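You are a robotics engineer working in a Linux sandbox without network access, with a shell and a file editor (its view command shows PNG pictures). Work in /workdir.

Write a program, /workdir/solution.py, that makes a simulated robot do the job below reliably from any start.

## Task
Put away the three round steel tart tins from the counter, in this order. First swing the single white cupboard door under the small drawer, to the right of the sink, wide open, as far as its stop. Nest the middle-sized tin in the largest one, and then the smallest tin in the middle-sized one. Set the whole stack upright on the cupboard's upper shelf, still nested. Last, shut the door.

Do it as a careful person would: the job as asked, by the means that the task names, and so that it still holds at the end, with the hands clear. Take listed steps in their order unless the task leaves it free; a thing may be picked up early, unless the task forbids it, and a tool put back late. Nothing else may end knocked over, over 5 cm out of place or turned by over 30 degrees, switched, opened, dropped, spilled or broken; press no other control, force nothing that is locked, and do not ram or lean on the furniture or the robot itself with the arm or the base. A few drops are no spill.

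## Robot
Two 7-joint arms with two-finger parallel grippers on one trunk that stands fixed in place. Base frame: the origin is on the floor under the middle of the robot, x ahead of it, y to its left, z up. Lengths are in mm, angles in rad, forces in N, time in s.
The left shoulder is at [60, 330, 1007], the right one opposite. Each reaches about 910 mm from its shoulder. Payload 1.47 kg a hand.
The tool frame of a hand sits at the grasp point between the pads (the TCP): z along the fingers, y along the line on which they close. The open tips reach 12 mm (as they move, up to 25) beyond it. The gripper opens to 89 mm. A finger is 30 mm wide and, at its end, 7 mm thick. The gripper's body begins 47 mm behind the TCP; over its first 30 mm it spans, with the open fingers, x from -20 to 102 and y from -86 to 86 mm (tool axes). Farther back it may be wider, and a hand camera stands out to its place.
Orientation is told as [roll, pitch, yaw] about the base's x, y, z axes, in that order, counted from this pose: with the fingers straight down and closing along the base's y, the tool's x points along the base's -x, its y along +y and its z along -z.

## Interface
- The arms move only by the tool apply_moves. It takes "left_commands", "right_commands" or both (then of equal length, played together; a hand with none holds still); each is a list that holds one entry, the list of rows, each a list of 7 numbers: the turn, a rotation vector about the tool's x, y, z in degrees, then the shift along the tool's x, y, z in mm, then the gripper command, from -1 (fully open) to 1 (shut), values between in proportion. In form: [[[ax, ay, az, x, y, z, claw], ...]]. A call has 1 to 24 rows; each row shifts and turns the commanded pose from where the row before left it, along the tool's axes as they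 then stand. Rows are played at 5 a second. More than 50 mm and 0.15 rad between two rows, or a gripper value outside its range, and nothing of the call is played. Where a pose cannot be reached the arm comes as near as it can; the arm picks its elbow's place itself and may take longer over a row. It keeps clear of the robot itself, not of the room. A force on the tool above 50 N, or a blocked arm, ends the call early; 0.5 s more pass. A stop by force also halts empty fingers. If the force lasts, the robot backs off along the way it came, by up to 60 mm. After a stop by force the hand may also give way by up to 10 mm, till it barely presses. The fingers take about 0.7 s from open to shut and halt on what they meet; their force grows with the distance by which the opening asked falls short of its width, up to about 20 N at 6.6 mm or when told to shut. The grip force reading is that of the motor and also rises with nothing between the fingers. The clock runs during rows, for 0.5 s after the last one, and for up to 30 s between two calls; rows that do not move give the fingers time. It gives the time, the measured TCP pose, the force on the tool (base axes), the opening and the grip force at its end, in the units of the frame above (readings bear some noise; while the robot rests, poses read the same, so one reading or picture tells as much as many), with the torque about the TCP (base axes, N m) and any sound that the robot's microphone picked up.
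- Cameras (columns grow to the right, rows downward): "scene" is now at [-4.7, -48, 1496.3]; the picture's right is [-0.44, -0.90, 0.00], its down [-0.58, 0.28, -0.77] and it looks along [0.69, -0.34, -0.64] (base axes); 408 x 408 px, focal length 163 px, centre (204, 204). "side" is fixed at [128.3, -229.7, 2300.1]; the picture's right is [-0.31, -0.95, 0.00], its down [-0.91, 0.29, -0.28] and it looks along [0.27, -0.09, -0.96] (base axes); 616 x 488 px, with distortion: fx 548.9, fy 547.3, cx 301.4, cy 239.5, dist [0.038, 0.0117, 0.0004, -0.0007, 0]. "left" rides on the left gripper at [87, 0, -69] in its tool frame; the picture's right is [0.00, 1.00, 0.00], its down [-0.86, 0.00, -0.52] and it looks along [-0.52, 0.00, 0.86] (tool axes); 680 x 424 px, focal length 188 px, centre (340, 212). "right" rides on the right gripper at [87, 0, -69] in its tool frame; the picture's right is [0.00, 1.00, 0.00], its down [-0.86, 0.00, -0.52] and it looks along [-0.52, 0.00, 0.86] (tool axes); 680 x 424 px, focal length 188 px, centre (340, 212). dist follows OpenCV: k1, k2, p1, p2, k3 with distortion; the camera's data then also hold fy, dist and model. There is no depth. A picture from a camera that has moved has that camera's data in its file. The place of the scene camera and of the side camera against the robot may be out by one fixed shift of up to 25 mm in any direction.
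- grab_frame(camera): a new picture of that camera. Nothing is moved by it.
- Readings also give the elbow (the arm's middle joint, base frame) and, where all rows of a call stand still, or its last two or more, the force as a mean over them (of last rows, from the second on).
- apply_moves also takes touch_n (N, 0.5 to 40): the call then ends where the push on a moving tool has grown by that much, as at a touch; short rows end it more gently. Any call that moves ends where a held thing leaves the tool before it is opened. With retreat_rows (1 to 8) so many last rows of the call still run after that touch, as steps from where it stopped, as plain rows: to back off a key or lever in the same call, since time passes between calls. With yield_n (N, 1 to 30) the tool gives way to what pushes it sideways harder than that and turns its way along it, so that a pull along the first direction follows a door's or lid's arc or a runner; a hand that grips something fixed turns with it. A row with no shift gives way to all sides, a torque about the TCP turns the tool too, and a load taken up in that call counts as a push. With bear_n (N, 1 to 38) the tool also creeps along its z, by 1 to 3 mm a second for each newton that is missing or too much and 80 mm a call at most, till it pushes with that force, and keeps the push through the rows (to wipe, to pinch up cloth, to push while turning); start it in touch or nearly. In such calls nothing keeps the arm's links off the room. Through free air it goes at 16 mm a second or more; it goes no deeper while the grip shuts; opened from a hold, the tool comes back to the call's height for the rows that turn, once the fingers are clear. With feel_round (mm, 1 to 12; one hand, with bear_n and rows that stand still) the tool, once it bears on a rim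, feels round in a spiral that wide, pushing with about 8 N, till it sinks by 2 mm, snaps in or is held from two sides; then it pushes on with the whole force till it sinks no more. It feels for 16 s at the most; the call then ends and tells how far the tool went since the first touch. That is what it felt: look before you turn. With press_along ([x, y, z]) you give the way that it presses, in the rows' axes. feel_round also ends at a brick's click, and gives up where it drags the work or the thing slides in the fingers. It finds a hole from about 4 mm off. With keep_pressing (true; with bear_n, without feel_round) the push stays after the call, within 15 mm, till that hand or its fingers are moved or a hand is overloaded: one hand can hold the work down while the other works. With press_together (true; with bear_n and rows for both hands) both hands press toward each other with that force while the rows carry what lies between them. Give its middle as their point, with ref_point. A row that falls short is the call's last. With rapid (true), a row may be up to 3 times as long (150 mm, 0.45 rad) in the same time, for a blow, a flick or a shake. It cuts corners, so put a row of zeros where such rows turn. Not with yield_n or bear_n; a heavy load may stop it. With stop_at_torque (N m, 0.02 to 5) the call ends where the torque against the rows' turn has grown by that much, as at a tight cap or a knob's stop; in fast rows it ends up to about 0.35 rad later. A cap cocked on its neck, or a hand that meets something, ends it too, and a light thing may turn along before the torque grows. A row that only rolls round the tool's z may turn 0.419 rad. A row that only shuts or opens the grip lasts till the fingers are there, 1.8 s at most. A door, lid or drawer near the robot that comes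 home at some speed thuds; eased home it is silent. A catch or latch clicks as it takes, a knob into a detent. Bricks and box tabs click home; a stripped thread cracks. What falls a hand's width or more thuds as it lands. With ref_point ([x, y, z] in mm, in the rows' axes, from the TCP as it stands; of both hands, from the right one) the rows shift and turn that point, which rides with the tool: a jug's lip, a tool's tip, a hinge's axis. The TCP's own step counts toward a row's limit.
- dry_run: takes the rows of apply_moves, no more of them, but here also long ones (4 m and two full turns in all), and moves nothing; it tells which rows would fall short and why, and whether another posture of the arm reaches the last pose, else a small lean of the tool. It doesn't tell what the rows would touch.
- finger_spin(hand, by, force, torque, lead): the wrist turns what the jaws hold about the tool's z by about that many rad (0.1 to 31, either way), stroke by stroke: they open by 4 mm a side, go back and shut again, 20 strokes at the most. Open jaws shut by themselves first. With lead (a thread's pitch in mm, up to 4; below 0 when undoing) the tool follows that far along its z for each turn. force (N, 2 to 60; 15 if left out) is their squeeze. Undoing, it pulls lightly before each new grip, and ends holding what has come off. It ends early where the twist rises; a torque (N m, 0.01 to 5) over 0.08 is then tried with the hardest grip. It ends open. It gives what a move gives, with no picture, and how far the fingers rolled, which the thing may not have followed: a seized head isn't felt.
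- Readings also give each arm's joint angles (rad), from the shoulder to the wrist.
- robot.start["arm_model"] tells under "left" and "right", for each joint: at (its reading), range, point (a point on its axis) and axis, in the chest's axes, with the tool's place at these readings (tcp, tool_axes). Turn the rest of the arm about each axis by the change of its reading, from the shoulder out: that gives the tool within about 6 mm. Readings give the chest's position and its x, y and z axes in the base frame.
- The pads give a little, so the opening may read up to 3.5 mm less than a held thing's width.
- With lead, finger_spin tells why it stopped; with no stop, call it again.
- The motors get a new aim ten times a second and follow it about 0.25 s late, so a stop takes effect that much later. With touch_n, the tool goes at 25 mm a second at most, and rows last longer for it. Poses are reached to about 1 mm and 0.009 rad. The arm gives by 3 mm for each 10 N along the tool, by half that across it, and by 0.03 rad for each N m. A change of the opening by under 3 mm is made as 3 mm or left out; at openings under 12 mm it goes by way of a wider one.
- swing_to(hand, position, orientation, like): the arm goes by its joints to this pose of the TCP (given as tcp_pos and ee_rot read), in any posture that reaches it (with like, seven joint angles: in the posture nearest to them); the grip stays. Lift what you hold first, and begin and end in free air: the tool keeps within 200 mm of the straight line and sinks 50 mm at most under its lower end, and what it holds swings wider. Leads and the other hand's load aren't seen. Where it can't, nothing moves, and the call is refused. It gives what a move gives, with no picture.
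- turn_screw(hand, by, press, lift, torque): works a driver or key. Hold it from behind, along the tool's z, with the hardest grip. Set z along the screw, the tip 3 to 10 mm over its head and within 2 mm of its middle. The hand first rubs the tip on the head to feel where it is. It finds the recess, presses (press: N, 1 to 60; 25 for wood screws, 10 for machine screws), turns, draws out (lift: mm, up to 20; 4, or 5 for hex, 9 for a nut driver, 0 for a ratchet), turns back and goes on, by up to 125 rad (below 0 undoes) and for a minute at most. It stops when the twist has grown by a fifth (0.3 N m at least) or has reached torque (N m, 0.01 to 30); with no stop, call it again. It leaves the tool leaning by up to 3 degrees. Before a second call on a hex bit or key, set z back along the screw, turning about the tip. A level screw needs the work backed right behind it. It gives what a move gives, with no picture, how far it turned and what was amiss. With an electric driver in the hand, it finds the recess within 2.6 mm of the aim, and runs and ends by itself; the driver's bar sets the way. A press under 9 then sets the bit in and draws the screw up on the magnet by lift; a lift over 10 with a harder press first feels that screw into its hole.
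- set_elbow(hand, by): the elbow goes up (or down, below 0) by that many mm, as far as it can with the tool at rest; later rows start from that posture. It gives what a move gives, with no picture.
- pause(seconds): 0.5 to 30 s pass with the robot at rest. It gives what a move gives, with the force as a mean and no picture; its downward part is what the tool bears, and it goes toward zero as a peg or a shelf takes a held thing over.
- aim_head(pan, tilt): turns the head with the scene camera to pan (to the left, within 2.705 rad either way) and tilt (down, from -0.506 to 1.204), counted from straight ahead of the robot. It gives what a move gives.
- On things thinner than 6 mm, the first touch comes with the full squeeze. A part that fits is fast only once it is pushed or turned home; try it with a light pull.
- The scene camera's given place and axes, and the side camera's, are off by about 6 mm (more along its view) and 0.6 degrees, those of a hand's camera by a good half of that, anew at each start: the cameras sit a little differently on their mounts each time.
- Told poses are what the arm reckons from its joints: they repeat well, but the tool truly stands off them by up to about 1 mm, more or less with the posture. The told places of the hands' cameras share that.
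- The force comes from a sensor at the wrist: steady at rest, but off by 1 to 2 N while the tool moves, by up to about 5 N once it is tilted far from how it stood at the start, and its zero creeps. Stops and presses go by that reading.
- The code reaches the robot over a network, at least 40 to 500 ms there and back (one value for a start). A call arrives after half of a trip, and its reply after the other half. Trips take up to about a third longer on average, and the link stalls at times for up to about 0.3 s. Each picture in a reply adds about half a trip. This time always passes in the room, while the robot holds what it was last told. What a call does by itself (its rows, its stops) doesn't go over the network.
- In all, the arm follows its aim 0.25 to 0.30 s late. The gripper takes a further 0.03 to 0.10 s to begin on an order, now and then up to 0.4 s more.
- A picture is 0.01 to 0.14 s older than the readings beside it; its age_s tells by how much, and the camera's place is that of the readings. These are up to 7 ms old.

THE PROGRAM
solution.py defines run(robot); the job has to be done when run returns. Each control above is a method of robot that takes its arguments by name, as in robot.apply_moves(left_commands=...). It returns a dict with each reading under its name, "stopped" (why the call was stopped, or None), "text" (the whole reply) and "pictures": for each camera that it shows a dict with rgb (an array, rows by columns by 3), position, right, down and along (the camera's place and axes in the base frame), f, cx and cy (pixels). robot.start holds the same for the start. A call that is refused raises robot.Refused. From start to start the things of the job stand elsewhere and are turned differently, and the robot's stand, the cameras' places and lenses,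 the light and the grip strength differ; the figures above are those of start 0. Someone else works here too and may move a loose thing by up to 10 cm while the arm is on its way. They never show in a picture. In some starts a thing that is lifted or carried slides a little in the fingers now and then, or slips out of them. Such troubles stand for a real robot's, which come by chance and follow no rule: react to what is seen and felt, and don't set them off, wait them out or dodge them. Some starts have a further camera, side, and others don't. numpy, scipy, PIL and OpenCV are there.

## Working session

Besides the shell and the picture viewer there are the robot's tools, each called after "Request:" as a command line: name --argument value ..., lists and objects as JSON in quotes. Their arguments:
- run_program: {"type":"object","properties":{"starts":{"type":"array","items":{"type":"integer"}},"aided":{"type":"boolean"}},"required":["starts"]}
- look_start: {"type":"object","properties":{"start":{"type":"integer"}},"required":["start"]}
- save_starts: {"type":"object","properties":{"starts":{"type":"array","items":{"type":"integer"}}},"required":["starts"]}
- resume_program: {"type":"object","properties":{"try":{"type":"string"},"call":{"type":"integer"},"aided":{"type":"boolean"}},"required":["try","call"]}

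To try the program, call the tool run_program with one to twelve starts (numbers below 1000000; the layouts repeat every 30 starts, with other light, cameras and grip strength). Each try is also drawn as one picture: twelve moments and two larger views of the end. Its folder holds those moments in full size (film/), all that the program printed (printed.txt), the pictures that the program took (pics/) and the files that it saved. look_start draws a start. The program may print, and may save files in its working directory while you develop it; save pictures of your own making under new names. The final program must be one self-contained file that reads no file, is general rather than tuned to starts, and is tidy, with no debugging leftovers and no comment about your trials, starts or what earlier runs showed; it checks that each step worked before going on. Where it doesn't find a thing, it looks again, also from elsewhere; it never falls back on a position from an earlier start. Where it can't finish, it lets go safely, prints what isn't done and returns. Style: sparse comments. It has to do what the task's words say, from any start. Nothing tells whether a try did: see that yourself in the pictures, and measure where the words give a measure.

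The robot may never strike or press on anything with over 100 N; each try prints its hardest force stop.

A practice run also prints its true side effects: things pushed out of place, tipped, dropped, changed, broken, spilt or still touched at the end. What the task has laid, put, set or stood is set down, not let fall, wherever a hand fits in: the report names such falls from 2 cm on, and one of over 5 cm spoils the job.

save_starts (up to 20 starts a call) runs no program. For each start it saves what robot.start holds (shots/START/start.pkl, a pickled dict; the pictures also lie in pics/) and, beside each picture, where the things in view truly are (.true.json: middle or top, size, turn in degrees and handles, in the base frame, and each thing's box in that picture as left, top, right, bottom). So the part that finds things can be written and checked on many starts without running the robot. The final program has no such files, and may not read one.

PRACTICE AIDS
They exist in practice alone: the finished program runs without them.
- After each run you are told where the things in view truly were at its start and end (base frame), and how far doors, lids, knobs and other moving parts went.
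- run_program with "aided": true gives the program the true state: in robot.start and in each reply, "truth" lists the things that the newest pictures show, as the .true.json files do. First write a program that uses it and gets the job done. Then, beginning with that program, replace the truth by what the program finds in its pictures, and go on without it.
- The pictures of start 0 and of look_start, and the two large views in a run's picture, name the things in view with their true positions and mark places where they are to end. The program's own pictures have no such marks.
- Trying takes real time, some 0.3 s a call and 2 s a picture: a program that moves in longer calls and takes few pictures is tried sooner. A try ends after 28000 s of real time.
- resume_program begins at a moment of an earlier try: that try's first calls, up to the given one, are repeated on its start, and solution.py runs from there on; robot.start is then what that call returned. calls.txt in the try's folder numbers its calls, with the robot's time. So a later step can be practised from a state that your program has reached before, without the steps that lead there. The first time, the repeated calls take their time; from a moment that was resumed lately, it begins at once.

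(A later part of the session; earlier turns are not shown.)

```bash
cd /workdir && cat src/a_head.py src/e0_picture.py src/e1_eyes.py
```

```text
"""Open the cupboard, nest the three tart tins, shelve the stack, shut the cupboard.

Lengths are in mm. All planning is done in the cupboard's frame, which is found from the
pictures: origin on the floor under the door's hinge, x into the cupboard, y from the hinge
towards the knob, z up.
"""
from collections import namedtuple

import cv2
import numpy as np
from scipy import ndimage, optimize
from scipy.spatial.distance import cdist
from scipy.spatial.transform import Rotation

HANDS = ('left', 'right')
UP = np.array([0.0, 0.0, 1.0])

# The furniture's measures.
COUNTER_Z, COUNTER_FRONT, COUNTER_END = 915.0, -42.0, -38.0
SINK_FRONT, SINK_END = 32.0, 448.0
SHELF_Z, SHELF_FRONT = 420.0, 38.0
DOOR_THICK, DOOR_WIDE, DOOR_TOP, DOOR_STOP = 17.0, 388.0, 701.0, np.radians(105)
KNOB, KNOB_WIDE = np.array([-23.0, 360.0, 660.0]), 32.0
FURNITURE = {
    'counter': (COUNTER_FRONT, 610, COUNTER_END, 2500, 872, COUNTER_Z),
    'shelf': (SHELF_FRONT, 610, 0, 392, 400, SHELF_Z),
    'drawer': (0, 610, -20, 400, 695, 880),
    'drawer knob': (-34, 0, 178, 214, 760, 796),
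    'sink unit': (0, 610, 392, 2500, 0, 880),
    'sink knobs': (-36, 0, 730, 850, 640, 685),
    'end panel': (17, 610, -20, 0, 0, 880),
    'brush': (325, 425, 150, 400, 915, 955),
    'glasses': (440, 610, 60, 2500, 915, 1230),
    'tap': (310, 610, 720, 860, 915, 1330),
    'stove': (-90, 610, 1150, 2500, 0, 1020),
    'wall cupboards': (255, 610, -10, 2500, 1370, 2400),
    'wall': (570, 900, -2000, 2500, 0, 2400),
    'bins': (-2000, 900, -2000, -860, 0, 2400),
    'chairs': (-3000, -1200, -2000, 2500, 0, 1000),
}
DOOR = {
    'door': (0, DOOR_THICK, 0, DOOR_WIDE, 125, DOOR_TOP),
    'knob': (-32, 0, 344, 376, 644, 676),
}
TINS = {'large': 34.0, 'middle': 28.0, 'small': 22.0}
TIN_HIGH, TIN_FLOOR = 22.0, 4.0
AJAR = 0.65


class Trouble(Exception):
    """The job can't go on."""


class Mishap(Trouble):
    """Something went amiss that another try may mend."""


class OutOfReach(Trouble):
    """No arm has a clear way to do a move."""


def other(hand):
    return HANDS[hand == 'left']


def turn(axis, angle):
    angle = np.asarray(angle, float)
    i, j = (axis + 1) % 3, (axis + 2) % 3
    R = np.zeros(angle.shape + (3, 3))
    R[..., axis, axis] = 1
    R[..., i, i] = R[..., j, j] = np.cos(angle)
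    R[..., j, i] = np.sin(angle)
    R[..., i, j] = -np.sin(angle)
    return R


def apply(R, v):
    return (R @ np.asarray(v, float)[..., None])[..., 0]


def vec(*parts):
    return np.stack(np.broadcast_arrays(*parts), -1).astype(float)


def bearing(point):
    return np.arctan2(point[1], point[0])


def pointing(heading, tilt):
    """Tool axes with the fingers `tilt` from straight down, leaning along `heading`, camera on top."""
    return turn(2, heading) @ turn(1, -np.asarray(tilt)) @ np.diag([1.0, -1.0, -1.0])


# ---------------------------------------------------------------- pictures

FINGERTIP = np.array([(15.3, 6, -16), (15.3, 6, -1), (15.3, 1, -1), (14, 0, -2), (-14, 0, -2), (-15.2, 0, -31)])


def climb(score, start, reach, count):
    """The best values near `start`, and their score: a grid of `count` a side within `reach`, then ever finer ones."""
    best, reach = np.array(start, float), np.array(reach, float)
    for count in (count, 5, 5, 5, 5, 5, 5):
        grid = best + reach * lattice([-1, 1] * len(best), count)
        scores = score(grid)
        best, reach = grid[scores.argmax()], reach * 2.5 / (count - 1)
    return best, scores.max()


def lattice(box, count=2):
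    return np.stack(np.meshgrid(*[np.linspace(a, b, count) for a, b in np.reshape(box, (-1, 2))]), -1).reshape(-1, len(box) // 2)


def circle(middle, radius, axes=np.eye(3), count=48):
    angles = np.linspace(0, 2 * np.pi, count + 1)
    return middle[..., None, :] + radius * forward(angles) @ np.swapaxes(axes, -1, -2)


class Picture:
    """A camera's picture with the robot's own parts blanked out, placed in the cupboard's frame."""

    def __init__(self, data, room):
        self.data, self.room = data, room
        self.position = np.array(data['position'], float)
        self.directions = np.array([data['right'], data['down'], data['along']], float)
        self.focus = np.array([data['f'], data.get('fy', data['f'])])
        self.middle = np.array([data['cx'], data['cy']]) - 0.5
        self.colour = np.log(cv2.GaussianBlur(np.asarray(data['rgb'], np.float32), (0, 0), 0.5) + 8)
        self.grey = self.colour[..., 1].copy()

    @property
    def place(self):
        return self.room.from_base(self.position)

    def pixels(self, points):
        seen = (points - self.place) @ (self.directions @ self.room.axes).T
        return self.middle + self.focus * seen[..., :2] / np.maximum(seen[..., 2:], 1)

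    def rays(self, pixels):
        """Lines of sight in the robot's axes."""
        flat = (pixels - self.middle) / self.focus
        return vec(flat[..., 0], flat[..., 1], 1) @ self.directions

    def at(self, pixels):
        return ndimage.map_coordinates(self.grey, [pixels[..., 1], pixels[..., 0]], order=1, cval=np.nan)

    def across(self, curve, offsets):
        """The brightness beside each piece of a curve, so many pixels to its right."""
        pixels = self.pixels(curve)
        along = np.diff(pixels, axis=-2)
        normal = along[..., ::-1] * [-1, 1] / (np.linalg.norm(along, axis=-1, keepdims=True) + 1e-9)
        return [self.at(pixels[..., :-1, :] + along / 2 + offset * normal) for offset in offsets]

    def blank(self, solid):
        solid = solid[(self.room.to_base(solid) - self.position) @ self.directions[2] > 10]
        if len(solid) > 2:
            hull = cv2.convexHull(self.pixels(solid).round().astype(np.int32))
            self.grey[cv2.fillConvexPoly(np.zeros(self.grey.shape, np.uint8), hull, 1) > 0] = np.nan

    def blank_gripper(self, p, R, opening):
        half, tip = opening / 2, tip_reach(opening)
        for parts in (lattice((-14, 15, half + 2, half + 9, tip - 38, tip)),
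                      np.vstack([lattice((-17, 17, half + 2, half + 26, tip - 50, tip - 34)), lattice((-20, 20, 10, 75, -75, -60))]),
                      lattice((-20, 38, 0, 45, -75, -47))):
            for side in (1, -1):
                self.blank(p + parts * [1, side, 1] @ R.T)

    def blank_robot(self, own=None):
        for box, distance in zip(BODY, box_distance(self.position, BODY)):
            if distance > 0:
                self.blank(self.room.from_base(lattice(box, 8)))
        table, shape = cover(FULL_OPEN), np.vstack([lattice([-0.7, 0.7] * 3), 1.2 * np.eye(3), -1.2 * np.eye(3)])
        for hand in HANDS:
            balls = zip(self.room.balls(hand, self.room.joints[hand], table), table[:, 4])
            for middle, radius in list(balls)[:WRIST if hand == own else None]:
                self.blank(middle + radius * shape)

    def surfaces(self):
        """A spread of downward lines of sight, and how much each looks like red floor and like dark steel."""
        stride = max(1, round(self.focus[0] / 22))
        v, u = np.mgrid[stride // 2:self.grey.shape[0]:stride, stride // 2:self.grey.shape[1]:stride]
        rays = self.rays(vec(u, v))
        usable = ~np.isnan(self.grey[v, u]) & (rays[..., 2] < -0.35 * np.linalg.norm(rays, axis=-1))
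        if usable.sum() < 50:
            return np.empty((0, 3)), np.empty(0), np.empty(0)
        red, green, _ = cv2.blur(self.colour, (3, 3))[v, u][usable].T
        floor = np.clip((red - green - np.percentile(red - green, 15) - 0.14) / 0.1, 0, 1)
        white = np.percentile(green[floor < 0.5], 65)
        return rays[usable], floor, np.clip((white - green - 0.3) / 0.35, 0, 1) * (1 - floor)

    def fit_fingertips(self, p, R, opening):
        """How far the hand's camera truly sits from its told place, in the tool's axes, and how clearly that shows."""
        outline = between(list(FINGERTIP[:, None]), (4, 3, 1, 6, 6))[0] + [0, opening / 2, tip_reach(opening)]

        def score(shifts):
            total = 0
            for side in (1, -1):
                outside, inside = self.across(p + (outline * [1, side, 1] - shifts[:, None]) @ R.T, (side, -side))
                total = total + np.nan_to_num(np.tanh(outside - inside)).mean(-1) / 2
            return total
        return climb(score, np.zeros(3), [10, 10, 10], 15)


# Patches of the floor that look light from above: behind the cupboards, behind the door frame, the mat.
LIGHT_PATCHES = [(25, 2500, -25, 2500), (570, 2500, -230, -25), (-395, 25, 305, 1055)]
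# Edges of the counter's top, each with the counter on its left.
EDGES = [((COUNTER_FRONT, 640), (COUNTER_FRONT, -20)), ((-25, COUNTER_END), (480, COUNTER_END)),
         ((440, SINK_END), (SINK_FRONT + 8, SINK_END)), ((SINK_FRONT, SINK_END + 8), (SINK_FRONT, 700))]
COUNTER_TOP, BASIN = (COUNTER_FRONT, 900, COUNTER_END, 2500), (SINK_FRONT, 480, SINK_END, 1100)


def place_cupboard(pictures):
    """The origin and heading of the cupboard's frame that best explain the pictures' colours, and how well they do."""
    tops, floors, light, sink = [], [], [], []
    for picture in pictures:
        rays, red, dark = picture.surfaces()
        for points, z in ((tops, COUNTER_Z), (floors, 0)):
            points.append(picture.position + rays * (z - picture.position[2]) / rays[:, 2:])
        light.append((1 - 3 * red - 1.3 * dark) * (np.linalg.norm(floors[-1], axis=1) < 2200))
        sink.append(2.5 * dark + red - 1)
    tops, floors, light, sink = (np.concatenate(part).astype(np.float32) for part in (tops, floors, light, sink))

    def scores(heading, xs, ys):
        def inside(points, box):
            shifted = [along + shifts[:, None] for along, shifts in zip((points @ turn(2, heading)).T, (xs, ys))]
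            return [((v > a) & (v < b)).astype(np.float32) for v, (a, b) in zip(shifted, np.reshape(box, (2, 2)))]
        (x, y), (basin_x, basin_y) = inside(tops, COUNTER_TOP), inside(tops, BASIN)
        total = x * light @ y.T + basin_x * sink @ basin_y.T
        for patch_x, patch_y in (inside(floors, patch) for patch in LIGHT_PATCHES):
            total += patch_x * light @ patch_y.T - x * patch_x * light @ (y * patch_y).T
        return total

    headings, xs, ys = np.radians(np.arange(-180, 180, 4.0)), np.arange(-1000, -250, 25.0), np.arange(-800, 1200, 25.0)
    for fineness in (2, 1, 0):
        table = np.array([scores(heading, xs, ys) for heading in headings])
        k, i, j = np.unravel_index(table.argmax(), table.shape)
        steps = np.arange(-8, 9) * fineness
        headings, xs, ys = headings[k] + steps * 0.005, xs[i] + steps * 4.0, ys[j] + steps * 4.0
    return -turn(2, headings[0]) @ [xs[0], ys[0], 0], headings[0], table.max() / (1 + (light > 0).sum())


def fit_edges(picture):
    """The shift and turn that lay the counter's edges on the picture's, and how clearly each edge shows."""
    pivot = np.array([150.0, 200, 0])
    lines = np.array([np.linspace(vec(*a, COUNTER_Z), vec(*b, COUNTER_Z), 41) for a, b in EDGES]) - pivot

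    def steps(u, width):
        placed = pivot + vec(u[:, 0], u[:, 1], 0)[:, None, None] + lines @ turn(2, -u[:, 2, None])
        beyond, on = picture.across(placed, (width, -width))
        return np.nan_to_num(np.tanh(3 * (on - beyond)))

    best = np.zeros(3)
    for width, reach, count in ((3.5, [48, 48, 0.07], 21), (1.2, [5, 5, 0.012], 7)):
        best, _ = climb(lambda u: steps(u, width).mean(-1) @ [1, 1, 1, 0.4], best, reach, count)
    return pivot + vec(*best[:2], 0) - turn(2, best[2]) @ pivot, best[2], steps(best[None], 2)[0].mean(-1)
```

```bash
cd /workdir && cat src/f_job.py
```

```text
# ---------------------------------------------------------------- the job

LOOKOUTS = [((30, 200, 1210), (140, 200, COUNTER_Z)), ((0, 60, 1170), (150, 120, COUNTER_Z)),
            ((0, 380, 1170), (150, 330, COUNTER_Z)), ((120, 200, 1250), (260, 200, COUNTER_Z))]


class Job:
    def __init__(self, robot):
        self.room = Room()
        self.arms = Arms(robot, self.room)
        self.eyes = Eyes(robot, self.room)
        self.hand = None
        self.nested = []
        self.put_back = None

    @property
    def facing(self):
        return -self.room.heading

    def plan(self, what, move, **options):
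        plan = self.room.best(move, **options)
        if plan is None:
            raise OutOfReach(f'no arm can {what}')
        log('plan', what, plan.hand, 'cost %.1f slack %.0f' % (plan.cost, plan.slack), plan.u)
        return plan

    def begin(self, plan, opening):
        """Get the other arm out of the way and this one to the first pose of its plan."""
        arms, hand = self.arms, plan.hand
        self.hand = other(hand)
        arms.park(other(hand))
        self.hand = hand
        if opening < arms.asked[hand]:
            arms.grip(hand, opening)
        arms.travel(hand, plan.q[0])
        if opening > arms.asked[hand]:
            arms.grip(hand, opening)

    def view(self, place, target):
        self.begin(self.plan('look there', view_move(place, target)), FULL_OPEN)
        return self.picture('view')

    def picture(self, tag):
        return self.eyes.grab(self.hand, tag)

    def persist(self, step, tries, recover=None):
        """Do a step, and after a mishap get the hand clear and do it again."""
        for left in reversed(range(tries)):
            try:
                return step()
            except Mishap as mishap:
                if not left:
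                    raise
                print(f'Trying again: {mishap}.')
                self.let_go()
                if recover:
                    recover()

    def let_go(self):
        """Set down whatever is held, where it came from, and draw the hand back."""
        arms, hand = self.arms, self.hand
        put_back, self.put_back = self.put_back, None
        if put_back and arms.holding(hand):
            put_back()
        elif hand:
            if arms.asked[hand] == 0 and (put_back or arms.holding(hand)):
                arms.grip(hand, max(arms.opening(hand) + 20, KNOB_OPENING))
            arms.withdraw(hand)

    def find_cupboard(self):
        self.eyes.find_cupboard(self.arms)
        self.room.choose_rest()
        for place, target in LOOKOUTS:
            if self.eyes.refine_cupboard(self.view(place, target)):
                return self.survey()
        raise Trouble("the counter's edges were not found")

    def clear_hands(self):
        for self.hand in HANDS:
            self.arms.park(self.hand)

    # ------------------------------------------------------------ the door

    def open_door(self):
        if self.room.door < AJAR:
            self.pull_door()
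        self.swing_door(DOOR_STOP)

    def shut_door(self):
        self.swing_door(0.0)

    def pull_door(self):
        arms, room = self.arms, self.room
        plan = self.plan('reach the knob', pull_move(KNOB, room.door))
        hand = plan.hand
        self.begin(plan, KNOB_OPENING)
        plan = room.redo(plan, pull_move(self.eyes.find_knob(self.picture('knob')), room.door))
        arms.follow(hand, plan.P[:3], plan.R[:3])
        self.picture('knob')
        if arms.attempt(hand, plan.P[3], plan.R[3], step=3, touch_n=3):
            arms.follow(hand, arms.pose(hand)[0] - 3 * plan.R[3, :, 2])
        width = arms.grip(hand, 0, yield_n=6)
        log('knob', width, arms.force(hand), arms.pose(hand)[0] - plan.P[3])
        if abs(width - KNOB_WIDE) > 7:
            raise Mishap('the knob was missed')
        p, R = arms.pose(hand)
        angles = np.linspace(0, 1, 25)[1:] ** 1.4 * (plan.u[2] - room.door)
        for part in np.split(angles, [3, 8]):
            early = arms.attempt(hand, apply(turn(2, part), p), turn(2, part) @ R)
            log('pull', early, arms.force(hand), arms.opening(hand))
            if early:
                break
        room.door = self.door_angle(p @ turn(2, room.door))
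        if early or not arms.holding(hand):
            raise Mishap(f'the door did not follow: {early}')
        arms.grip(hand, KNOB_OPENING)
        arms.withdraw(hand, 50)

    def swing_door(self, end):
        """Shove the door to an end of its travel; if no arm gets behind it, first draw it along by its edge."""
        room = self.room
        start = np.clip(room.door, 0.15, DOOR_STOP) if end == 0 else min(room.door, DOOR_STOP - 0.15)
        try:
            plan = self.plan('push the door', shove_move(start, end))
        except OutOfReach:
            part = start + np.clip((end - start) / 2, -0.65, 0.65)
            self.shove(self.plan("reach the door's edge", shove_move(start, part, hooked=True), effort=2), start, part)
            start, plan = part, self.plan('push the door', shove_move(part, end))
        self.shove(plan, start, end)

    def shove(self, plan, start, end):
        arms, room, hand = self.arms, self.room, plan.hand
        side, last = np.sign(end - start), 3 + SHOVE_STEPS
        angles = np.linspace(start, end, SHOVE_STEPS + 1)
        P, R = plan.P[last] @ turn(2, end), turn(2, -end) @ plan.R[last]
        limit = {0: 0, DOOR_STOP: room.door_limit()}.get(end)
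        near = end if limit is None else limit - side * 0.07
        free = 3 + np.flatnonzero(side * (near - angles) > 0)
        self.begin(plan, 0.0)
        arms.follow(hand, plan.P[1:3], plan.R[1:3], touch_n=10)
        arms.follow(hand, plan.P[3], plan.R[3], step=6)
        try:
            arms.follow(hand, [*plan.P[free], turn(2, near) @ P], [*plan.R[free], turn(2, near) @ R], step=16)
            log('shoved', arms.force(hand), 'posture error', room.joints[hand] - plan.q[last])
            if limit is not None:
                self.press_home(P, R, side, limit, end)
        finally:
            room.door = np.clip(self.door_angle(P), 0, DOOR_STOP)
        swing = turn(2, room.door - end)
        arms.follow(hand, apply(swing, plan.P[last + 1:]), swing @ plan.R[last + 1:])
        self.picture('door')

    def door_angle(self, point):
        """The door's angle, if the TCP now stands at this point of the door's frame."""
        return (bearing(self.arms.pose(self.hand)[0]) - bearing(point) + 1) % (2 * np.pi) - 1

    def press_home(self, P, R, side, limit, end):
        """Ease the door on until it stands firm, which has to be at its limit or beyond."""
        before = None
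        for push in (5, 9, 15, 24):
            now = self.door_angle(P)
            swing = turn(2, now + side * np.arange(0.008, max(side * (end - now), 0) + 0.06, 0.008))
            felt = self.arms.attempt(self.hand, apply(swing, P), swing @ R, touch_n=push)
            reached = side * (self.door_angle(P) - limit)
            log('home', bool(felt), np.degrees(self.door_angle(P)), self.arms.force(self.hand))
            if not felt:
                break
            if before is not None and reached - before < 0.004 and reached > -0.035:
                return
            before = reached
        raise Mishap("the door's stop was not felt where it should be")

    # ------------------------------------------------------------ the tins

    def survey(self):
        """Find all three tins, and which of them are nested."""
        room, found = self.room, {}
        for place, target in LOOKOUTS:
            found.update(self.eyes.find_tins(self.view(place, target)))
            room.tins, self.nested = dict(found), []
            if 'large' in found and len(found) < len(TINS):
                self.check_stack(self.view(found['large'] + [-35, 0, 175], found['large']))
            if len(room.tins) + len(self.nested) == len(TINS):
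                log('survey', room.tins, self.nested)
                return
        raise Trouble('not all three tins were found')

    def look(self, name):
        """Note where the tins in view stand; returns how far the named one is from where it was thought to be."""
        room, before = self.room, self.room.tins[name]
        seen = self.eyes.find_tins(self.picture('look'), room.tins)
        if name not in seen:
            raise Mishap(f'the {name} tin is not in sight')
        room.tins.update({n: foot for n, foot in seen.items() if n in room.tins})
        return np.linalg.norm(room.tins[name] - before)

    def check_stack(self, picture):
        """Note which tins sit right down in the large one; one that is stuck on top counts as loose."""
        room = self.room
        feet = self.eyes.find_stack(picture, room.tins['large'])
        if 'large' not in feet:
            raise Mishap('the stack is not in sight')
        self.nested = []
        for outer, inner in zip(TINS, list(TINS)[1:]):
            if inner not in feet or not seated(feet[inner], feet[outer]):
                break
            self.nested.append(inner)
        room.tins = {n: foot for n, foot in {**room.tins, **feet}.items() if n not in self.nested}
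        log('stack', feet, self.nested)

    def take(self, name, move, **options):
        """Grip a tin from above, following it if it has been moved; returns the plan and where the tin sits in the hand."""
        arms, room, plan = self.arms, self.room, None
        for _ in range(6):
            if plan is None or plan.slack < -3:
                plan = self.plan(f'take the {name} tin', move(), **options)
                self.begin(plan, grip_opening(name))
            hand = plan.hand
            for k, tolerance in enumerate((15, 6, 4)):
                if arms.attempt(hand, plan.P[k], plan.R[k], **({'touch_n': 3} if k == GRIP else {})):
                    break
                shift = self.look(name)
                plan = room.redo(plan, move(), k)
                if shift > tolerance:
                    log('shifted', k, shift)
                    break
            else:
                width = arms.grip(hand, 0)
                log('width', width, arms.force(hand))
                held = self.eyes.find_held(self.picture('gripped'), name, room.tins[name], UP)
                if 1.7 * TINS[name] < width < 2 * TINS[name] + 3 and held is not None:
                    p, R = arms.pose(hand)
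                    self.put_back = lambda: self.set_down(name, [p + CARRY_HIGH * UP, p], R)
                    return plan, (held[0] - p) @ R, UP @ R
                arms.grip(hand, grip_opening(name))
            arms.follow(hand, vec(*arms.pose(hand)[0][:2], plan.P[0, 2]))
        raise Mishap(f'the {name} tin could not be gripped')

    def in_hand(self, picture, name, offset, upright):
        """Where the held tin sits in the fingers now: its foot and its axis, in the tool's axes."""
        p, R = self.arms.pose(self.hand)
        held = self.arms.holding(self.hand) and self.eyes.find_held(picture, name, p + R @ offset, R @ upright)
        if not held:
            raise Mishap(f'the {name} tin is no longer seen in the fingers')
        log('in hand', (held[0] - p) @ R - offset, np.degrees(np.cross(held[1] @ R, upright)))
        return (held[0] - p) @ R, held[1] @ R

    def set_down(self, name, way, R):
        """Carry the held tin along `way`, lower it until it is felt to stand, let go and rise."""
        arms, hand = self.arms, self.hand
        p = arms.pose(hand)[0]
        arms.follow(hand, vec(*p[:2], max(p[2], way[0][2])))
        arms.follow(hand, [*way[:-1], way[-1] + 16 * UP], R, step=20)
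        arms.attempt(hand, vec(*way[-1][:2], way[-1][2] - 30), R, step=2, touch_n=2)
        self.put_back = None
        arms.grip(hand, grip_opening(name))
        arms.follow(hand, arms.pose(hand)[0] + HOVER * UP)

    def move_aside(self, name):
        """Stand a tin on a free patch near the counter's front, where it is easy to reach."""
        room = self.room
        spots = np.array([(x, y, COUNTER_Z) for x in (30, 70, 110) for y in range(40, 400, 40)], float)
        room_left = cdist(spots[:, :2], np.array(list(room.tins.values()))[:, :2]).min(1)
        distance = cdist(spots, room.from_base(list(SHOULDER.values()))).sum(1)
        spot = spots[np.argmin(distance + 20 * np.maximum(130 - room_left, 0))]
        plan, _, _ = self.take(name, lambda: transfer_move(name, room.tins[name], spot, self.facing, False))
        self.arms.follow(plan.hand, plan.P[LIFTED:SIGHT + 1], plan.R[LIFTED:SIGHT + 1], step=20)
        self.set_down(name, plan.P[[SIGHT, SIGHT + 2]], plan.R[SIGHT])
        room.tins[name] = spot
        self.look(name)

    def nest(self, name):
        arms, room = self.arms, self.room
        if room.tins[name][2] > COUNTER_Z + 3:
            self.move_aside(name)
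        move = lambda: transfer_move(name, room.tins[name], room.tins['large'], self.facing, True)
        try:
            plan, offset, upright = self.take(name, move)
        except OutOfReach:
            self.move_aside(max((name, 'large'), key=lambda n: np.linalg.norm(room.tins[n][:2] - room.from_base([0, 0, 0])[:2])))
            raise Mishap('the tins stood too far apart')
        hand, heading, tilt = plan.hand, self.facing + plan.u[1] + plan.u[2], plan.u[0]
        outer = (['large'] + self.nested)[-1]
        arms.follow(hand, plan.P[LIFTED:SIGHT + 1], plan.R[LIFTED:SIGHT + 1], step=20)
        for _ in range(4):
            picture = self.picture('sight')
            before = room.tins['large']
            target = self.eyes.find_stack(picture, before).get(outer)
            if target is None:
                raise Mishap(f'the {outer} tin is not in sight')
            room.tins['large'] = vec(*target[:2], COUNTER_Z)
            if np.linalg.norm(room.tins['large'] - before) < 8:
                break
            plan = room.redo(plan, move(), SIGHT)
            if plan.slack < -3:
                raise Mishap('the large tin was moved out of reach')
            arms.follow(hand, plan.P[SIGHT], plan.R[SIGHT], step=20)
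        now, axis = self.in_hand(picture, name, offset, upright)
        if np.linalg.norm(now - offset) > 5 or axis @ upright < np.cos(0.1):
            raise Mishap(f'the {name} tin slid in the fingers')
        self.enter(name, target + TIN_HIGH * UP, heading, tilt, now, axis)
        self.put_back = None
        arms.grip(hand, 2 * TINS[name] + 12)
        arms.follow(hand, arms.pose(hand)[0] + 45 * UP - 25 * forward(heading))
        del room.tins[name]
        self.check_stack(self.picture('stack'))
        if name not in self.nested:
            raise Mishap(f'the {name} tin did not go in')

    def enter(self, name, rim, heading, tilt, offset, axis):
        """The fit is close, so dip the foot's far edge into the rim and level the tin while that edge draws the outer tin along."""
        arms, hand = self.arms, self.hand
        tilt -= np.arcsin(pointing(0, tilt)[0] @ axis) * -1
        ahead, lean = forward(heading), dip_lean(name)
        edge = offset + TINS[name] * ahead @ pointing(heading, tilt)
        keys = np.array([(-8, 10, 1), (-8, -4, 1), (3, -4.5, 1), (7, -6, 0.67), (12, -6.5, 0.27), (13, -7, 0)])
        keys = between(list(keys[:, None]), (4, 4, 5, 6, 3))[0]
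        R = pointing(heading, tilt - lean * keys[:, 2])
        P = rim + (TINS[name] + keys[:, :1]) * ahead + keys[:, 1:2] * UP - R @ edge
        arms.follow(hand, P[0], R[0], step=15)
        self.picture('entry')
        free = arms.force(hand)[2]
        arms.follow(hand, P[1:], R[1:])
        log('entered', arms.force(hand)[2] - free, arms.opening(hand))
        if arms.force(hand)[2] - free > 4:
            raise Mishap(f'the {name} tin caught on the rim')

    def shelve(self):
        arms, room = self.arms, self.room
        placing = self.plan('reach the shelf', shelve_move(), effort=3)
        hand, tilt = placing.hand, placing.u[0]
        try:
            plan, offset, upright = self.take('large', lambda: lift_move(room.tins['large'], tilt, self.facing),
                                              hands=[hand], near=placing.q[0])
        except OutOfReach:
            self.move_aside('large')
            raise Mishap('the stack stood too far off')
        arms.follow(hand, plan.P[LIFTED], plan.R[LIFTED], step=12)
        offset, upright = self.in_hand(self.picture('lifted'), 'large', offset, upright)
        room.tins, put_down = {}, self.put_back
        carry = lambda q: arms.travel(hand, q, TINS['large'] + 2, upright)
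        self.put_back = lambda: (carry(plan.q[LIFTED]), put_down())
        carry(placing.q[0])
        now, axis = self.in_hand(self.picture('arrived'), 'large', offset, upright)
        spot, R = vec(*placing.u[2:4], SHELF_Z), placing.R[-1]
        way = placing.P + spot - R @ now - placing.P[-1]
        arms.follow(hand, way[1:-1], R, step=15)
        felt = arms.attempt(hand, way[-1] - 8 * UP, R, step=2, touch_n=2)
        log('set', bool(felt), arms.pose(hand)[0] - way[-1], arms.force(hand), 'posture error', room.joints[hand] - placing.q[-1])
        if not felt or arms.pose(hand)[0][2] > way[-1, 2] + 12:
            raise Mishap('the shelf was not felt where it should be')
        self.put_back = None
        arms.grip(hand, FULL_OPEN)
        if arms.attempt(hand, way[-2::-1], R, step=15):
            arms.withdraw(hand)
        feet = self.eyes.find_stack(self.picture('shelf'), spot)
        log('shelf', feet)
        if not (len(feet) == 3 and seated(feet['middle'], feet['large']) and seated(feet['small'], feet['middle'])):
            raise Trouble('the nested stack is not seen on the shelf')

    def stow(self):
        for name in ('middle', 'small'):
            if name not in self.nested:
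                self.nest(name)
        self.shelve()

    def undone(self, index):
        steps = ['open the door', *(f'nest the {name} tin' for name in ('middle', 'small') if name not in self.nested),
                 'set the stack on the shelf', 'shut the door', 'clear the hands']
        return steps[(0, 0, 1, -2, -1)[index]:]


def seated(inner, outer):
    return np.linalg.norm(inner[:2] - outer[:2]) < 4 and inner[2] - outer[2] < TIN_FLOOR + 4


def run(robot):
    job = Job(robot)
    steps = [(job.find_cupboard, 2, None), (job.open_door, 4, None), (job.stow, 12, job.survey),
             (job.shut_door, 4, None), (job.clear_hands, 2, None)]
    for index, step in enumerate(steps):
        try:
            job.persist(*step)
        except (Trouble, robot.Refused) as trouble:
            print(f'Stopped: {trouble}. Not done: {", ".join(job.undone(index))}.')
            try:
                job.let_go()
            except (Trouble, robot.Refused) as trouble:
                print(f'The hand could not be drawn clear: {trouble}.')
            return
    print('The tins stand nested on the upper shelf and the door is shut.')
```

```bash
cd /workdir && cat src/b_plan.py
```

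```text
# ---------------------------------------------------------------- the arms and their room

LINKS = [(0, 0, 0), (0, -1, 0), (0, 1, 293), (52.5, 1, 0), (77.5, 1, 342.5), (0, 1, 0), (76, -1, 97)]
FLANGE_TO_TCP = 150.0
SHOULDER = {'left': np.array([60.0, 330, 1007]), 'right': np.array([60.0, -330, 1007])}
JOINT_SIGN = {'left': np.array([-1.0, 1, -1, -1, -1, 1, -1]), 'right': np.array([1.0, 1, 1, -1, 1, 1, 1])}
JOINT_ZERO = np.array([0, 0, 0, np.pi, 0, 0, 0])
JOINT_LOW = np.array([-3.05, -2.02, -3.05, -0.05, -3.05, -1.65, -3.05])
JOINT_HIGH = np.array([3.05, 2.06, 3.05, 3.15, 3.05, 3.10, 3.05])
JOINT_SPARE = np.array([0.15, 0.05, 0.15, 0.12, 0.15, 0.15, 0.15])
JOINT_WEIGHT = np.array([1.0, 1.0, 0.8, 0.8, 0.5, 0.5, 0.3])
STRETCHED, CARRY_LEAN = 0.4, 0.2
FULL_OPEN, FINGER_HALF = 89.0, 15.0
CAMERA = np.array([87.0, 0, -69])
BODY = [(-150, 162, -458, 458, 680, 740), (-145, -85, -30, 30, 740, 1500), (-110, 50, -90, 90, 1420, 1580),
        (-80, 80, -80, 80, 0, 700), (10, 110, 280, 380, 740, 1055), (10, 110, -380, -280, 740, 1055)]

# Balls that cover the right arm, of which the left is a mirror image: link, middle in the link's frame, radius.
ARM_BALLS = [
    (1, 0, 0, 85, 52), (1, 0, -55, 85, 48), (1, 0, -110, 82, 50), (1, 0, -115, 35, 50), (1, 0, -160, 0, 50),
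    (2, 0, 0, -70, 48), (2, 20, 0, -30, 48), (2, 52, 15, 0, 50), (2, 52, -28, 0, 50), (2, 52, -70, 0, 50),
    (3, 0, 0, 70, 50), (3, 40, -40, 72, 48), (3, 77, -85, 70, 48), (3, 77, -88, 35, 46), (3, 77, -90, 0, 46),
    (3, 77, -125, 0, 46), (3, 77, -160, 0, 46),
    (4, 0, 0, -150, 46), (4, 0, 8, -115, 45), (4, 0, 30, -92, 43), (4, 0, 48, -62, 42), (4, 0, 15, -40, 44),
    (4, 0, 54, -3, 47), (4, 0, 18, 0, 46), (4, 0, -18, 0, 46),
    (5, 40, 0, 6, 48), (5, 76, 0, 0, 45), (5, 76, 35, 0, 44), (5, 76, 70, 0, 42),
    (6, 0, 0, 5, 41), (6, 0, 20, 42, 40), (6, 0, -20, 42, 40), (6, -20, 0, 58, 34), (6, 0, 28, 76, 32),
    (6, 0, -28, 76, 32), (6, 88, 0, 74, 22), (6, 58, 0, 54, 16)]
MIRROR = np.array([[1, -1, 1], [1, 1, -1]] * 4)
FOREARM, WRIST, FINGERS = 11, 22, len(ARM_BALLS) + 2

Plan = namedtuple('Plan', 'hand u q P R cost slack')
Move = namedtuple('Move', 'path low high opening touch prefer anchor load', defaults=((), None, 0, None))


def tip_reach(opening):
    """How far the fingertips lie beyond the TCP."""
    return np.sqrt(55.0 ** 2 - (opening / 2 - 9.0) ** 2) - 30.0


def cover(opening, load=None):
    tip, half = FLANGE_TO_TCP + tip_reach(opening), opening / 2
    balls = ARM_BALLS + [(6, 0, s * (half + y), tip - z, r) for y, z, r in ((21, 70, 21), (10, 42, 17)) for s in (1, -1)]
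    balls += [(6, x, s * (half + 3), tip - z, 8) for z in (22, 8) for x in (7, -7) for s in (1, -1)]
    if load:
        balls += [(6, 0, 0, tip - 10, load)]
    return np.array(balls, float)


def box_distance(points, boxes):
    boxes = np.asarray(boxes, np.float32)
    points = points.astype(np.float32)
    gaps = [np.abs(points[..., k, None] - (boxes[:, 2 * k] + boxes[:, 2 * k + 1]) / 2)
            - (boxes[:, 2 * k + 1] - boxes[:, 2 * k]) / 2 for k in range(3)]
    outside = np.sqrt(sum(np.maximum(g, 0) ** 2 for g in gaps))
    return outside + np.minimum(np.maximum(np.maximum(gaps[0], gaps[1]), gaps[2]), 0)


def ball_distance(a, radius_a, b, radius_b):
    square = (a * a).sum(-1)[..., None] + (b * b).sum(-1)[..., None, :] - 2 * a @ np.swapaxes(b, -1, -2)
    return (np.sqrt(np.maximum(square, 0)) - radius_a[:, None] - radius_b).min((-1, -2))


def apart(a, b):
    return cdist(a * JOINT_WEIGHT, b * JOINT_WEIGHT)


class Room:
    """Where everything stands, and which arm motions are clear."""

    def __init__(self):
        self.origin, self.heading = np.zeros(3), 0.0
        self.door = 0.0
        self.tins = {}
        self.joints, self.rest = {}, {}
        self.random = np.random.default_rng(0)

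    @property
    def axes(self):
        return turn(2, self.heading)

    def from_base(self, points):
        return (np.asarray(points, float) - self.origin) @ self.axes

    def to_base(self, points):
        return np.asarray(points, float) @ self.axes.T + self.origin

    def door_limit(self):
        """How far the door can open before it meets its stop, or the robot that stands in its way."""
        angles = np.linspace(0, DOOR_STOP, 211)
        edge = vec(0, np.linspace(200, DOOR_WIDE, 20), DOOR_TOP - 5)
        gaps = box_distance(self.to_base(apply(turn(2, angles)[:, None], edge)), BODY).min((1, 2))
        return angles[(gaps < 3) & (angles > np.pi / 2)].min(initial=DOOR_STOP)

    def links(self, hand, q):
        angles = np.asarray(q, float) * JOINT_SIGN[hand] + JOINT_ZERO
        shape = angles.shape[:-1] + (3,)
        x, y, z = (np.broadcast_to(a, shape) for a in self.axes)
        p = np.broadcast_to(self.from_base(SHOULDER[hand]), shape)
        places, frames = [], []
        for j, (offset, twist, length) in enumerate(LINKS):
            if twist:
                y, z = twist * z, -twist * y
            p = p + offset * x + length * z
            c, s = np.cos(angles[..., j, None]), np.sin(angles[..., j, None])
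            x, y = c * x + s * y, c * y - s * x
            places.append(p)
            frames.append(np.stack([x, y, z], -1))
        return np.stack(places, -2), np.stack(frames, -3)

    def tool(self, hand, q):
        p, R = self.links(hand, q)
        return p[..., 6, :] + FLANGE_TO_TCP * R[..., 6, :, 2], R[..., 6, :, :]

    def solve(self, hand, q, P, R, steps, softness=1e-5):
        """Least joint motion towards a tool pose, as the robot's own controller makes it."""
        for _ in range(steps):
            p, frames = self.links(hand, q)
            tcp = p[..., 6, :] + FLANGE_TO_TCP * frames[..., 6, :, 2]
            spin = np.cross(frames[..., 6, :, :], R, axis=-2).sum(-1) / 2
            error = np.concatenate([(P - tcp) / 400, spin], -1)
            axes = frames[..., 2] * JOINT_SIGN[hand][:, None]
            Jt = np.concatenate([np.cross(axes, tcp[..., None, :] - p) / 400, axes], -1)
            damping = (softness + 0.05 * (error ** 2).sum(-1))[..., None, None] * np.eye(6)
            dq = (Jt @ np.linalg.solve(np.swapaxes(Jt, -1, -2) @ Jt + damping, error[..., None]))[..., 0]
            q = np.clip(q + dq / np.maximum(1, np.abs(dq).max(-1, keepdims=True) / 0.6), JOINT_LOW, JOINT_HIGH)
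        return q

    def balls(self, hand, q, table):
        p, R = self.links(hand, q)
        link = table[:, 0].astype(int)
        middles = table[:, 1:4] * (MIRROR[link] if hand == 'left' else 1)
        return p[..., link, :] + (R[..., link, :, :] * middles[:, None]).sum(-1)

    def clearance(self, hand, q, opening, door=None, touch=(), load=None):
        """Spare room, in mm, to the furniture, the door, the tins and the robot itself.

        The fingers and their load may touch the things named in `touch`.
        """
        table = cover(opening, load)
        C, radius = self.balls(hand, q, table), table[:, 4]

        def spare(names, distance, margin):
            margins = np.full((len(table), len(names)), margin, np.float32) + radius[:, None].astype(np.float32)
            margins[FINGERS:, [n in touch for n in names]] = -1000
            return (distance - margins).min((-1, -2))

        gaps = [spare(FURNITURE, box_distance(C, list(FURNITURE.values())), 7)]
        gaps.append(spare(DOOR, box_distance(C @ turn(2, self.door if door is None else door), list(DOOR.values())), 7))
        if self.tins:
            feet = np.array(list(self.tins.values()))
            across = np.linalg.norm(C[..., None, :2] - feet[:, :2], axis=-1) - [TINS[n] for n in self.tins]
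            above = np.abs(C[..., None, 2] - feet[:, 2]) - TIN_HIGH
            gaps.append(spare(self.tins, np.hypot(np.maximum(across, 0), np.maximum(above, 0)), 3))
        body = box_distance(self.to_base(C[..., FOREARM:, :]), BODY) - radius[FOREARM:, None]
        idle = cover(FULL_OPEN)
        idle_balls = self.balls(other(hand), self.joints[other(hand)], idle)
        gaps.append(np.minimum(body.min((-1, -2)) - 25, ball_distance(C, radius, idle_balls, idle[:, 4]) - 40))
        gaps.append(ball_distance(C[..., WRIST:, :], radius[WRIST:], C[..., :5, :], radius[:5]) - 20)
        gaps.append(ball_distance(C[..., 35:36, :], radius[35:36], C[..., 15:20, :], radius[15:20]) - 10)
        return np.stack(gaps, -1)

    def seeds(self, hand, targets):
        n = len(targets)
        offset = self.to_base(targets) - SHOULDER[hand]
        q = self.random.uniform([-0.8, -0.6, -1.0, 0.7, -2.6, -1.0, -2.6], [0.8, 1.8, 1.0, 2.6, 2.6, 1.8, 2.6], (n, 7))
        q[:, 0] += np.arctan2(offset[:, 1], offset[:, 0]) * JOINT_SIGN[hand][0]
        q[:n // 8] = self.joints[hand]
        return np.clip(q, JOINT_LOW, JOINT_HIGH)

    def judge(self, hand, move, u, seeds, anchor, steps, near=None):
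        """Follow the paths of the choices `u` from the postures `seeds`, and rate them."""
        P, R, door = move.path(u)
        n, m = P.shape[:2]
        R = np.broadcast_to(R, (n, m, 3, 3))
        anchor %= m
        q = np.empty((n, m, 7))
        q[:, anchor] = self.solve(hand, seeds, P[:, anchor], R[:, anchor], steps)
        for k in [*range(anchor + 1, m), *range(anchor - 1, -1, -1)]:
            q[:, k] = self.solve(hand, q[:, k - np.sign(k - anchor)], P[:, k], R[:, k], 3)
        p, axes = self.tool(hand, q)
        miss = (np.linalg.norm(p - P, axis=-1) + 100 * np.linalg.norm(axes - R, axis=(-1, -2))).max(1)
        limits = np.minimum(q - JOINT_LOW, JOINT_HIGH - q) - JOINT_SPARE
        jump = np.abs(np.diff(q, axis=1)).max((1, 2), initial=0)
        slack = np.stack([200 * limits.min((1, 2)), 200 * (q[..., 3].min(1) - STRETCHED - 0.05), 200 * (0.45 - jump),
                          100 * (1.5 - np.abs(q[..., 2]).max(1)), np.where(miss < 1.5, 100, -miss)], -1)
        cost = (np.maximum(1 - slack / 35, 0) ** 2).sum(1) + (np.maximum(-slack, 0) / 5 + 5 * (slack < 0)).sum(1)
        cost += 0.12 * np.linalg.norm((q[:, 0] - self.joints[hand]) * JOINT_WEIGHT, axis=1)
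        if near is not None:
            cost += 0.4 * np.linalg.norm(q[:, -1] - near, axis=1)
        if move.prefer:
            cost += move.prefer(u)
        keep = np.argsort(cost)[:max(1, min(n, 2500 // m))]
        door = None if door is None else np.broadcast_to(door, (n, m))[keep]
        gaps = self.clearance(hand, q[keep], move.opening, door, move.touch, move.load).min(1)
        cost = cost[keep] + (2 * np.maximum(1 - gaps / 30, 0) ** 2 + np.maximum(-gaps, 0) / 5 + 5 * (gaps < 0)).sum(1)
        slack = np.minimum(slack[keep].min(1), gaps.min(1))
        return [Plan(hand, u[i], q[i], P[i], R[i], c, s) for i, c, s in zip(keep, cost, slack)]

    def search(self, hand, move, effort=1, near=None):
        """The best choice of a move's free values and of the arm's posture."""
        low, high = np.array(move.low, float), np.array(move.high, float)
        u = self.random.uniform(low, high, (300 * effort, len(low)))
        plans = self.judge(hand, move, u, self.seeds(hand, move.path(u)[0][:, move.anchor]), move.anchor, 25, near)
        for spread in np.geomspace(0.2, 0.025, 3 + 3 * effort):
            plans = sorted(plans, key=lambda p: p.cost)[:max(3, int(120 * spread))]
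            if plans[0].slack < -250:
                break
            parents = [plans[i] for i in self.random.integers(len(plans), size=100)]
            u = np.array([p.u for p in parents])
            u = np.clip(u + spread * (high - low) * self.random.normal(size=u.shape) * (self.random.random(u.shape) < 0.6), low, high)
            q = np.array([p.q[move.anchor] for p in parents])
            plans += self.judge(hand, move, u, q + 2 * spread * self.random.normal(size=q.shape), move.anchor, 10, near)
        return min(plans, key=lambda p: p.cost)

    def best(self, move, hands=HANDS, effort=1, near=None):
        """The best plan for a move by one arm, with the other one parked."""
        joints = self.joints
        for effort in (effort, 2 * effort + 1):
            plans = []
            for hand in hands:
                self.joints = {**self.rest, hand: joints[hand]}
                plans.append(self.search(hand, move, effort, near))
            self.joints = joints
            if max(p.slack for p in plans) >= 0:
                return min((p for p in plans if p.slack >= 0), key=lambda p: p.cost)
        return None

    def choose_rest(self):
        """Folded postures over each arm's own shoulder, turned away from the other arm."""
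        options = np.array([[-away, -0.45, 0, 2.35, 0, 1.2, 0] for away in (1.3, 0.9, 1.7, 2.1, 0.5, 2.5)])
        for hand in HANDS:
            self.rest[hand] = options[np.minimum(self.clearance(hand, options, FULL_OPEN)[:, 0], 120).argmax()]

    def redo(self, plan, move, first=0):
        """The same choices for a corrected move, from the arm's present posture at its pose `first`."""
        return self.judge(plan.hand, move, plan.u[None], self.joints[plan.hand][None], first, 10)[0]

    def level(self, hand, q, upright):
        """The postures nearest to `q` in which the tool's direction `upright` points nearly up, and their lean."""
        P, R = self.tool(hand, q)
        up = R @ upright
        axis = np.cross(up, UP)
        excess = np.maximum(np.arccos(up[:, 2].clip(-1, 1)) - CARRY_LEAN / 2, 0)
        axis *= (excess / (np.linalg.norm(axis, axis=1) + 1e-9))[:, None]
        q = self.solve(hand, q, P, Rotation.from_rotvec(axis).as_matrix() @ R, 3, 0.02)
        return q, np.arccos((self.tool(hand, q)[1] @ upright)[:, 2].clip(-1, 1))

    def route(self, hand, goal, opening, start=None, load=None, upright=None):
        """Postures that lead through free air to `goal`; a load is kept upright on the way."""
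        ends = np.array([self.joints[hand] if start is None else start, goal])
        end_gaps = self.clearance(hand, ends, opening, load=load)

        def check(q):
            good = ((q > np.minimum(JOINT_LOW + JOINT_SPARE, ends.min(0) - 0.01))
                    & (q < np.maximum(JOINT_HIGH - JOINT_SPARE, ends.max(0) + 0.01))).all(1)
            good &= q[:, 3] > min(STRETCHED + 0.1, ends[:, 3].min() - 0.01)
            good &= np.abs(q[:, 2]) < max(1.4, np.abs(ends[:, 2]).max() + 0.01)
            if upright is not None:
                q, lean = self.level(hand, q, upright)
                good &= lean < CARRY_LEAN
            needed = np.minimum(wanted, (end_gaps - 3 + 30 * apart(q, ends)[..., None]).min(1))
            return q, good & (self.clearance(hand, q, opening, load=load) >= needed).all(-1)

        def leg(a, b):
            q, good = check(np.linspace(a, b, int(np.linalg.norm((b - a) * JOINT_WEIGHT) / 0.025) + 2))
            if not good.all() or np.abs(np.diff(q, axis=0)).max() > 0.15:
                return None
            steps = int(np.abs(np.diff(q, axis=0)).sum(0).max() / (0.8 if upright is None else 0.35)) + 1
            return list(q[np.linspace(0, len(q) - 1, steps + 1).round().astype(int)[1:-1]]) + [b]

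        for wanted, rounds in ((25, 25), (15, 40), (5, 60), (0, 100)):
            chain = ends if leg(*ends) else self.grow(ends, check, rounds)
            if chain is not None:
                break
        else:
            raise Trouble(f'the {hand} arm found no clear way')
        way, at = [], 0
        while at < len(chain) - 1:
            for to in range(len(chain) - 1, at, -1):
                steps = leg(chain[at], chain[to])
                if steps:
                    break
            way, at = way + (steps or [chain[to]]), to
        return way

    def grow(self, ends, check, rounds):
        """Grow a tree of clear postures from each end until the two meet."""
        nodes, parents = [ends[:1], ends[1:]], [[0], [0]]
        for k in range(2 * rounds):
            side = k % 2
            tree, other = nodes[side], nodes[1 - side]
            aims = ends[0] + self.random.random((60, 1)) * (ends[1] - ends[0])
            aims += self.random.normal(size=aims.shape) * self.random.uniform(0.2, 1.2, (60, 1))
            aims[:15] = other[self.random.integers(len(other), size=15)]
            roots = apart(aims, tree).argmin(1)
            roots[40:] = self.random.integers(len(tree), size=20)
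            q, alive = tree[roots], np.arange(len(aims))
            for step in range(1, 13):
                way = aims[alive] - q
                moved, good = check(q + 0.04 * way / (np.linalg.norm(way * JOINT_WEIGHT, axis=1, keepdims=True) + 1e-6))
                good &= np.abs(moved - q).max(1) < 0.15
                q, alive = moved[good], alive[good]
                if not len(q):
                    break
                if step % 3 == 0:
                    parents[side] += list(roots[alive])
                    roots[alive] = len(nodes[side]) + np.arange(len(q))
                    nodes[side] = np.vstack([nodes[side], q])
            fresh = nodes[side][len(tree):]
            gaps = apart(fresh, other)
            for i in np.argsort(gaps.min(1))[:3]:
                j = gaps[i].argmin()
                q, good = check(np.linspace(fresh[i], other[j], int(gaps[i, j] / 0.03) + 2))
                if good.all() and np.abs(np.diff(q, axis=0)).max() < 0.15:
                    chains = {side: [len(tree) + i], 1 - side: [j]}
                    for end, chain in chains.items():
                        while chain[-1]:
                            chain.append(parents[end][chain[-1]])
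                    return np.vstack([nodes[0][chains[0][::-1]], nodes[1][chains[1]]])
        return None
```

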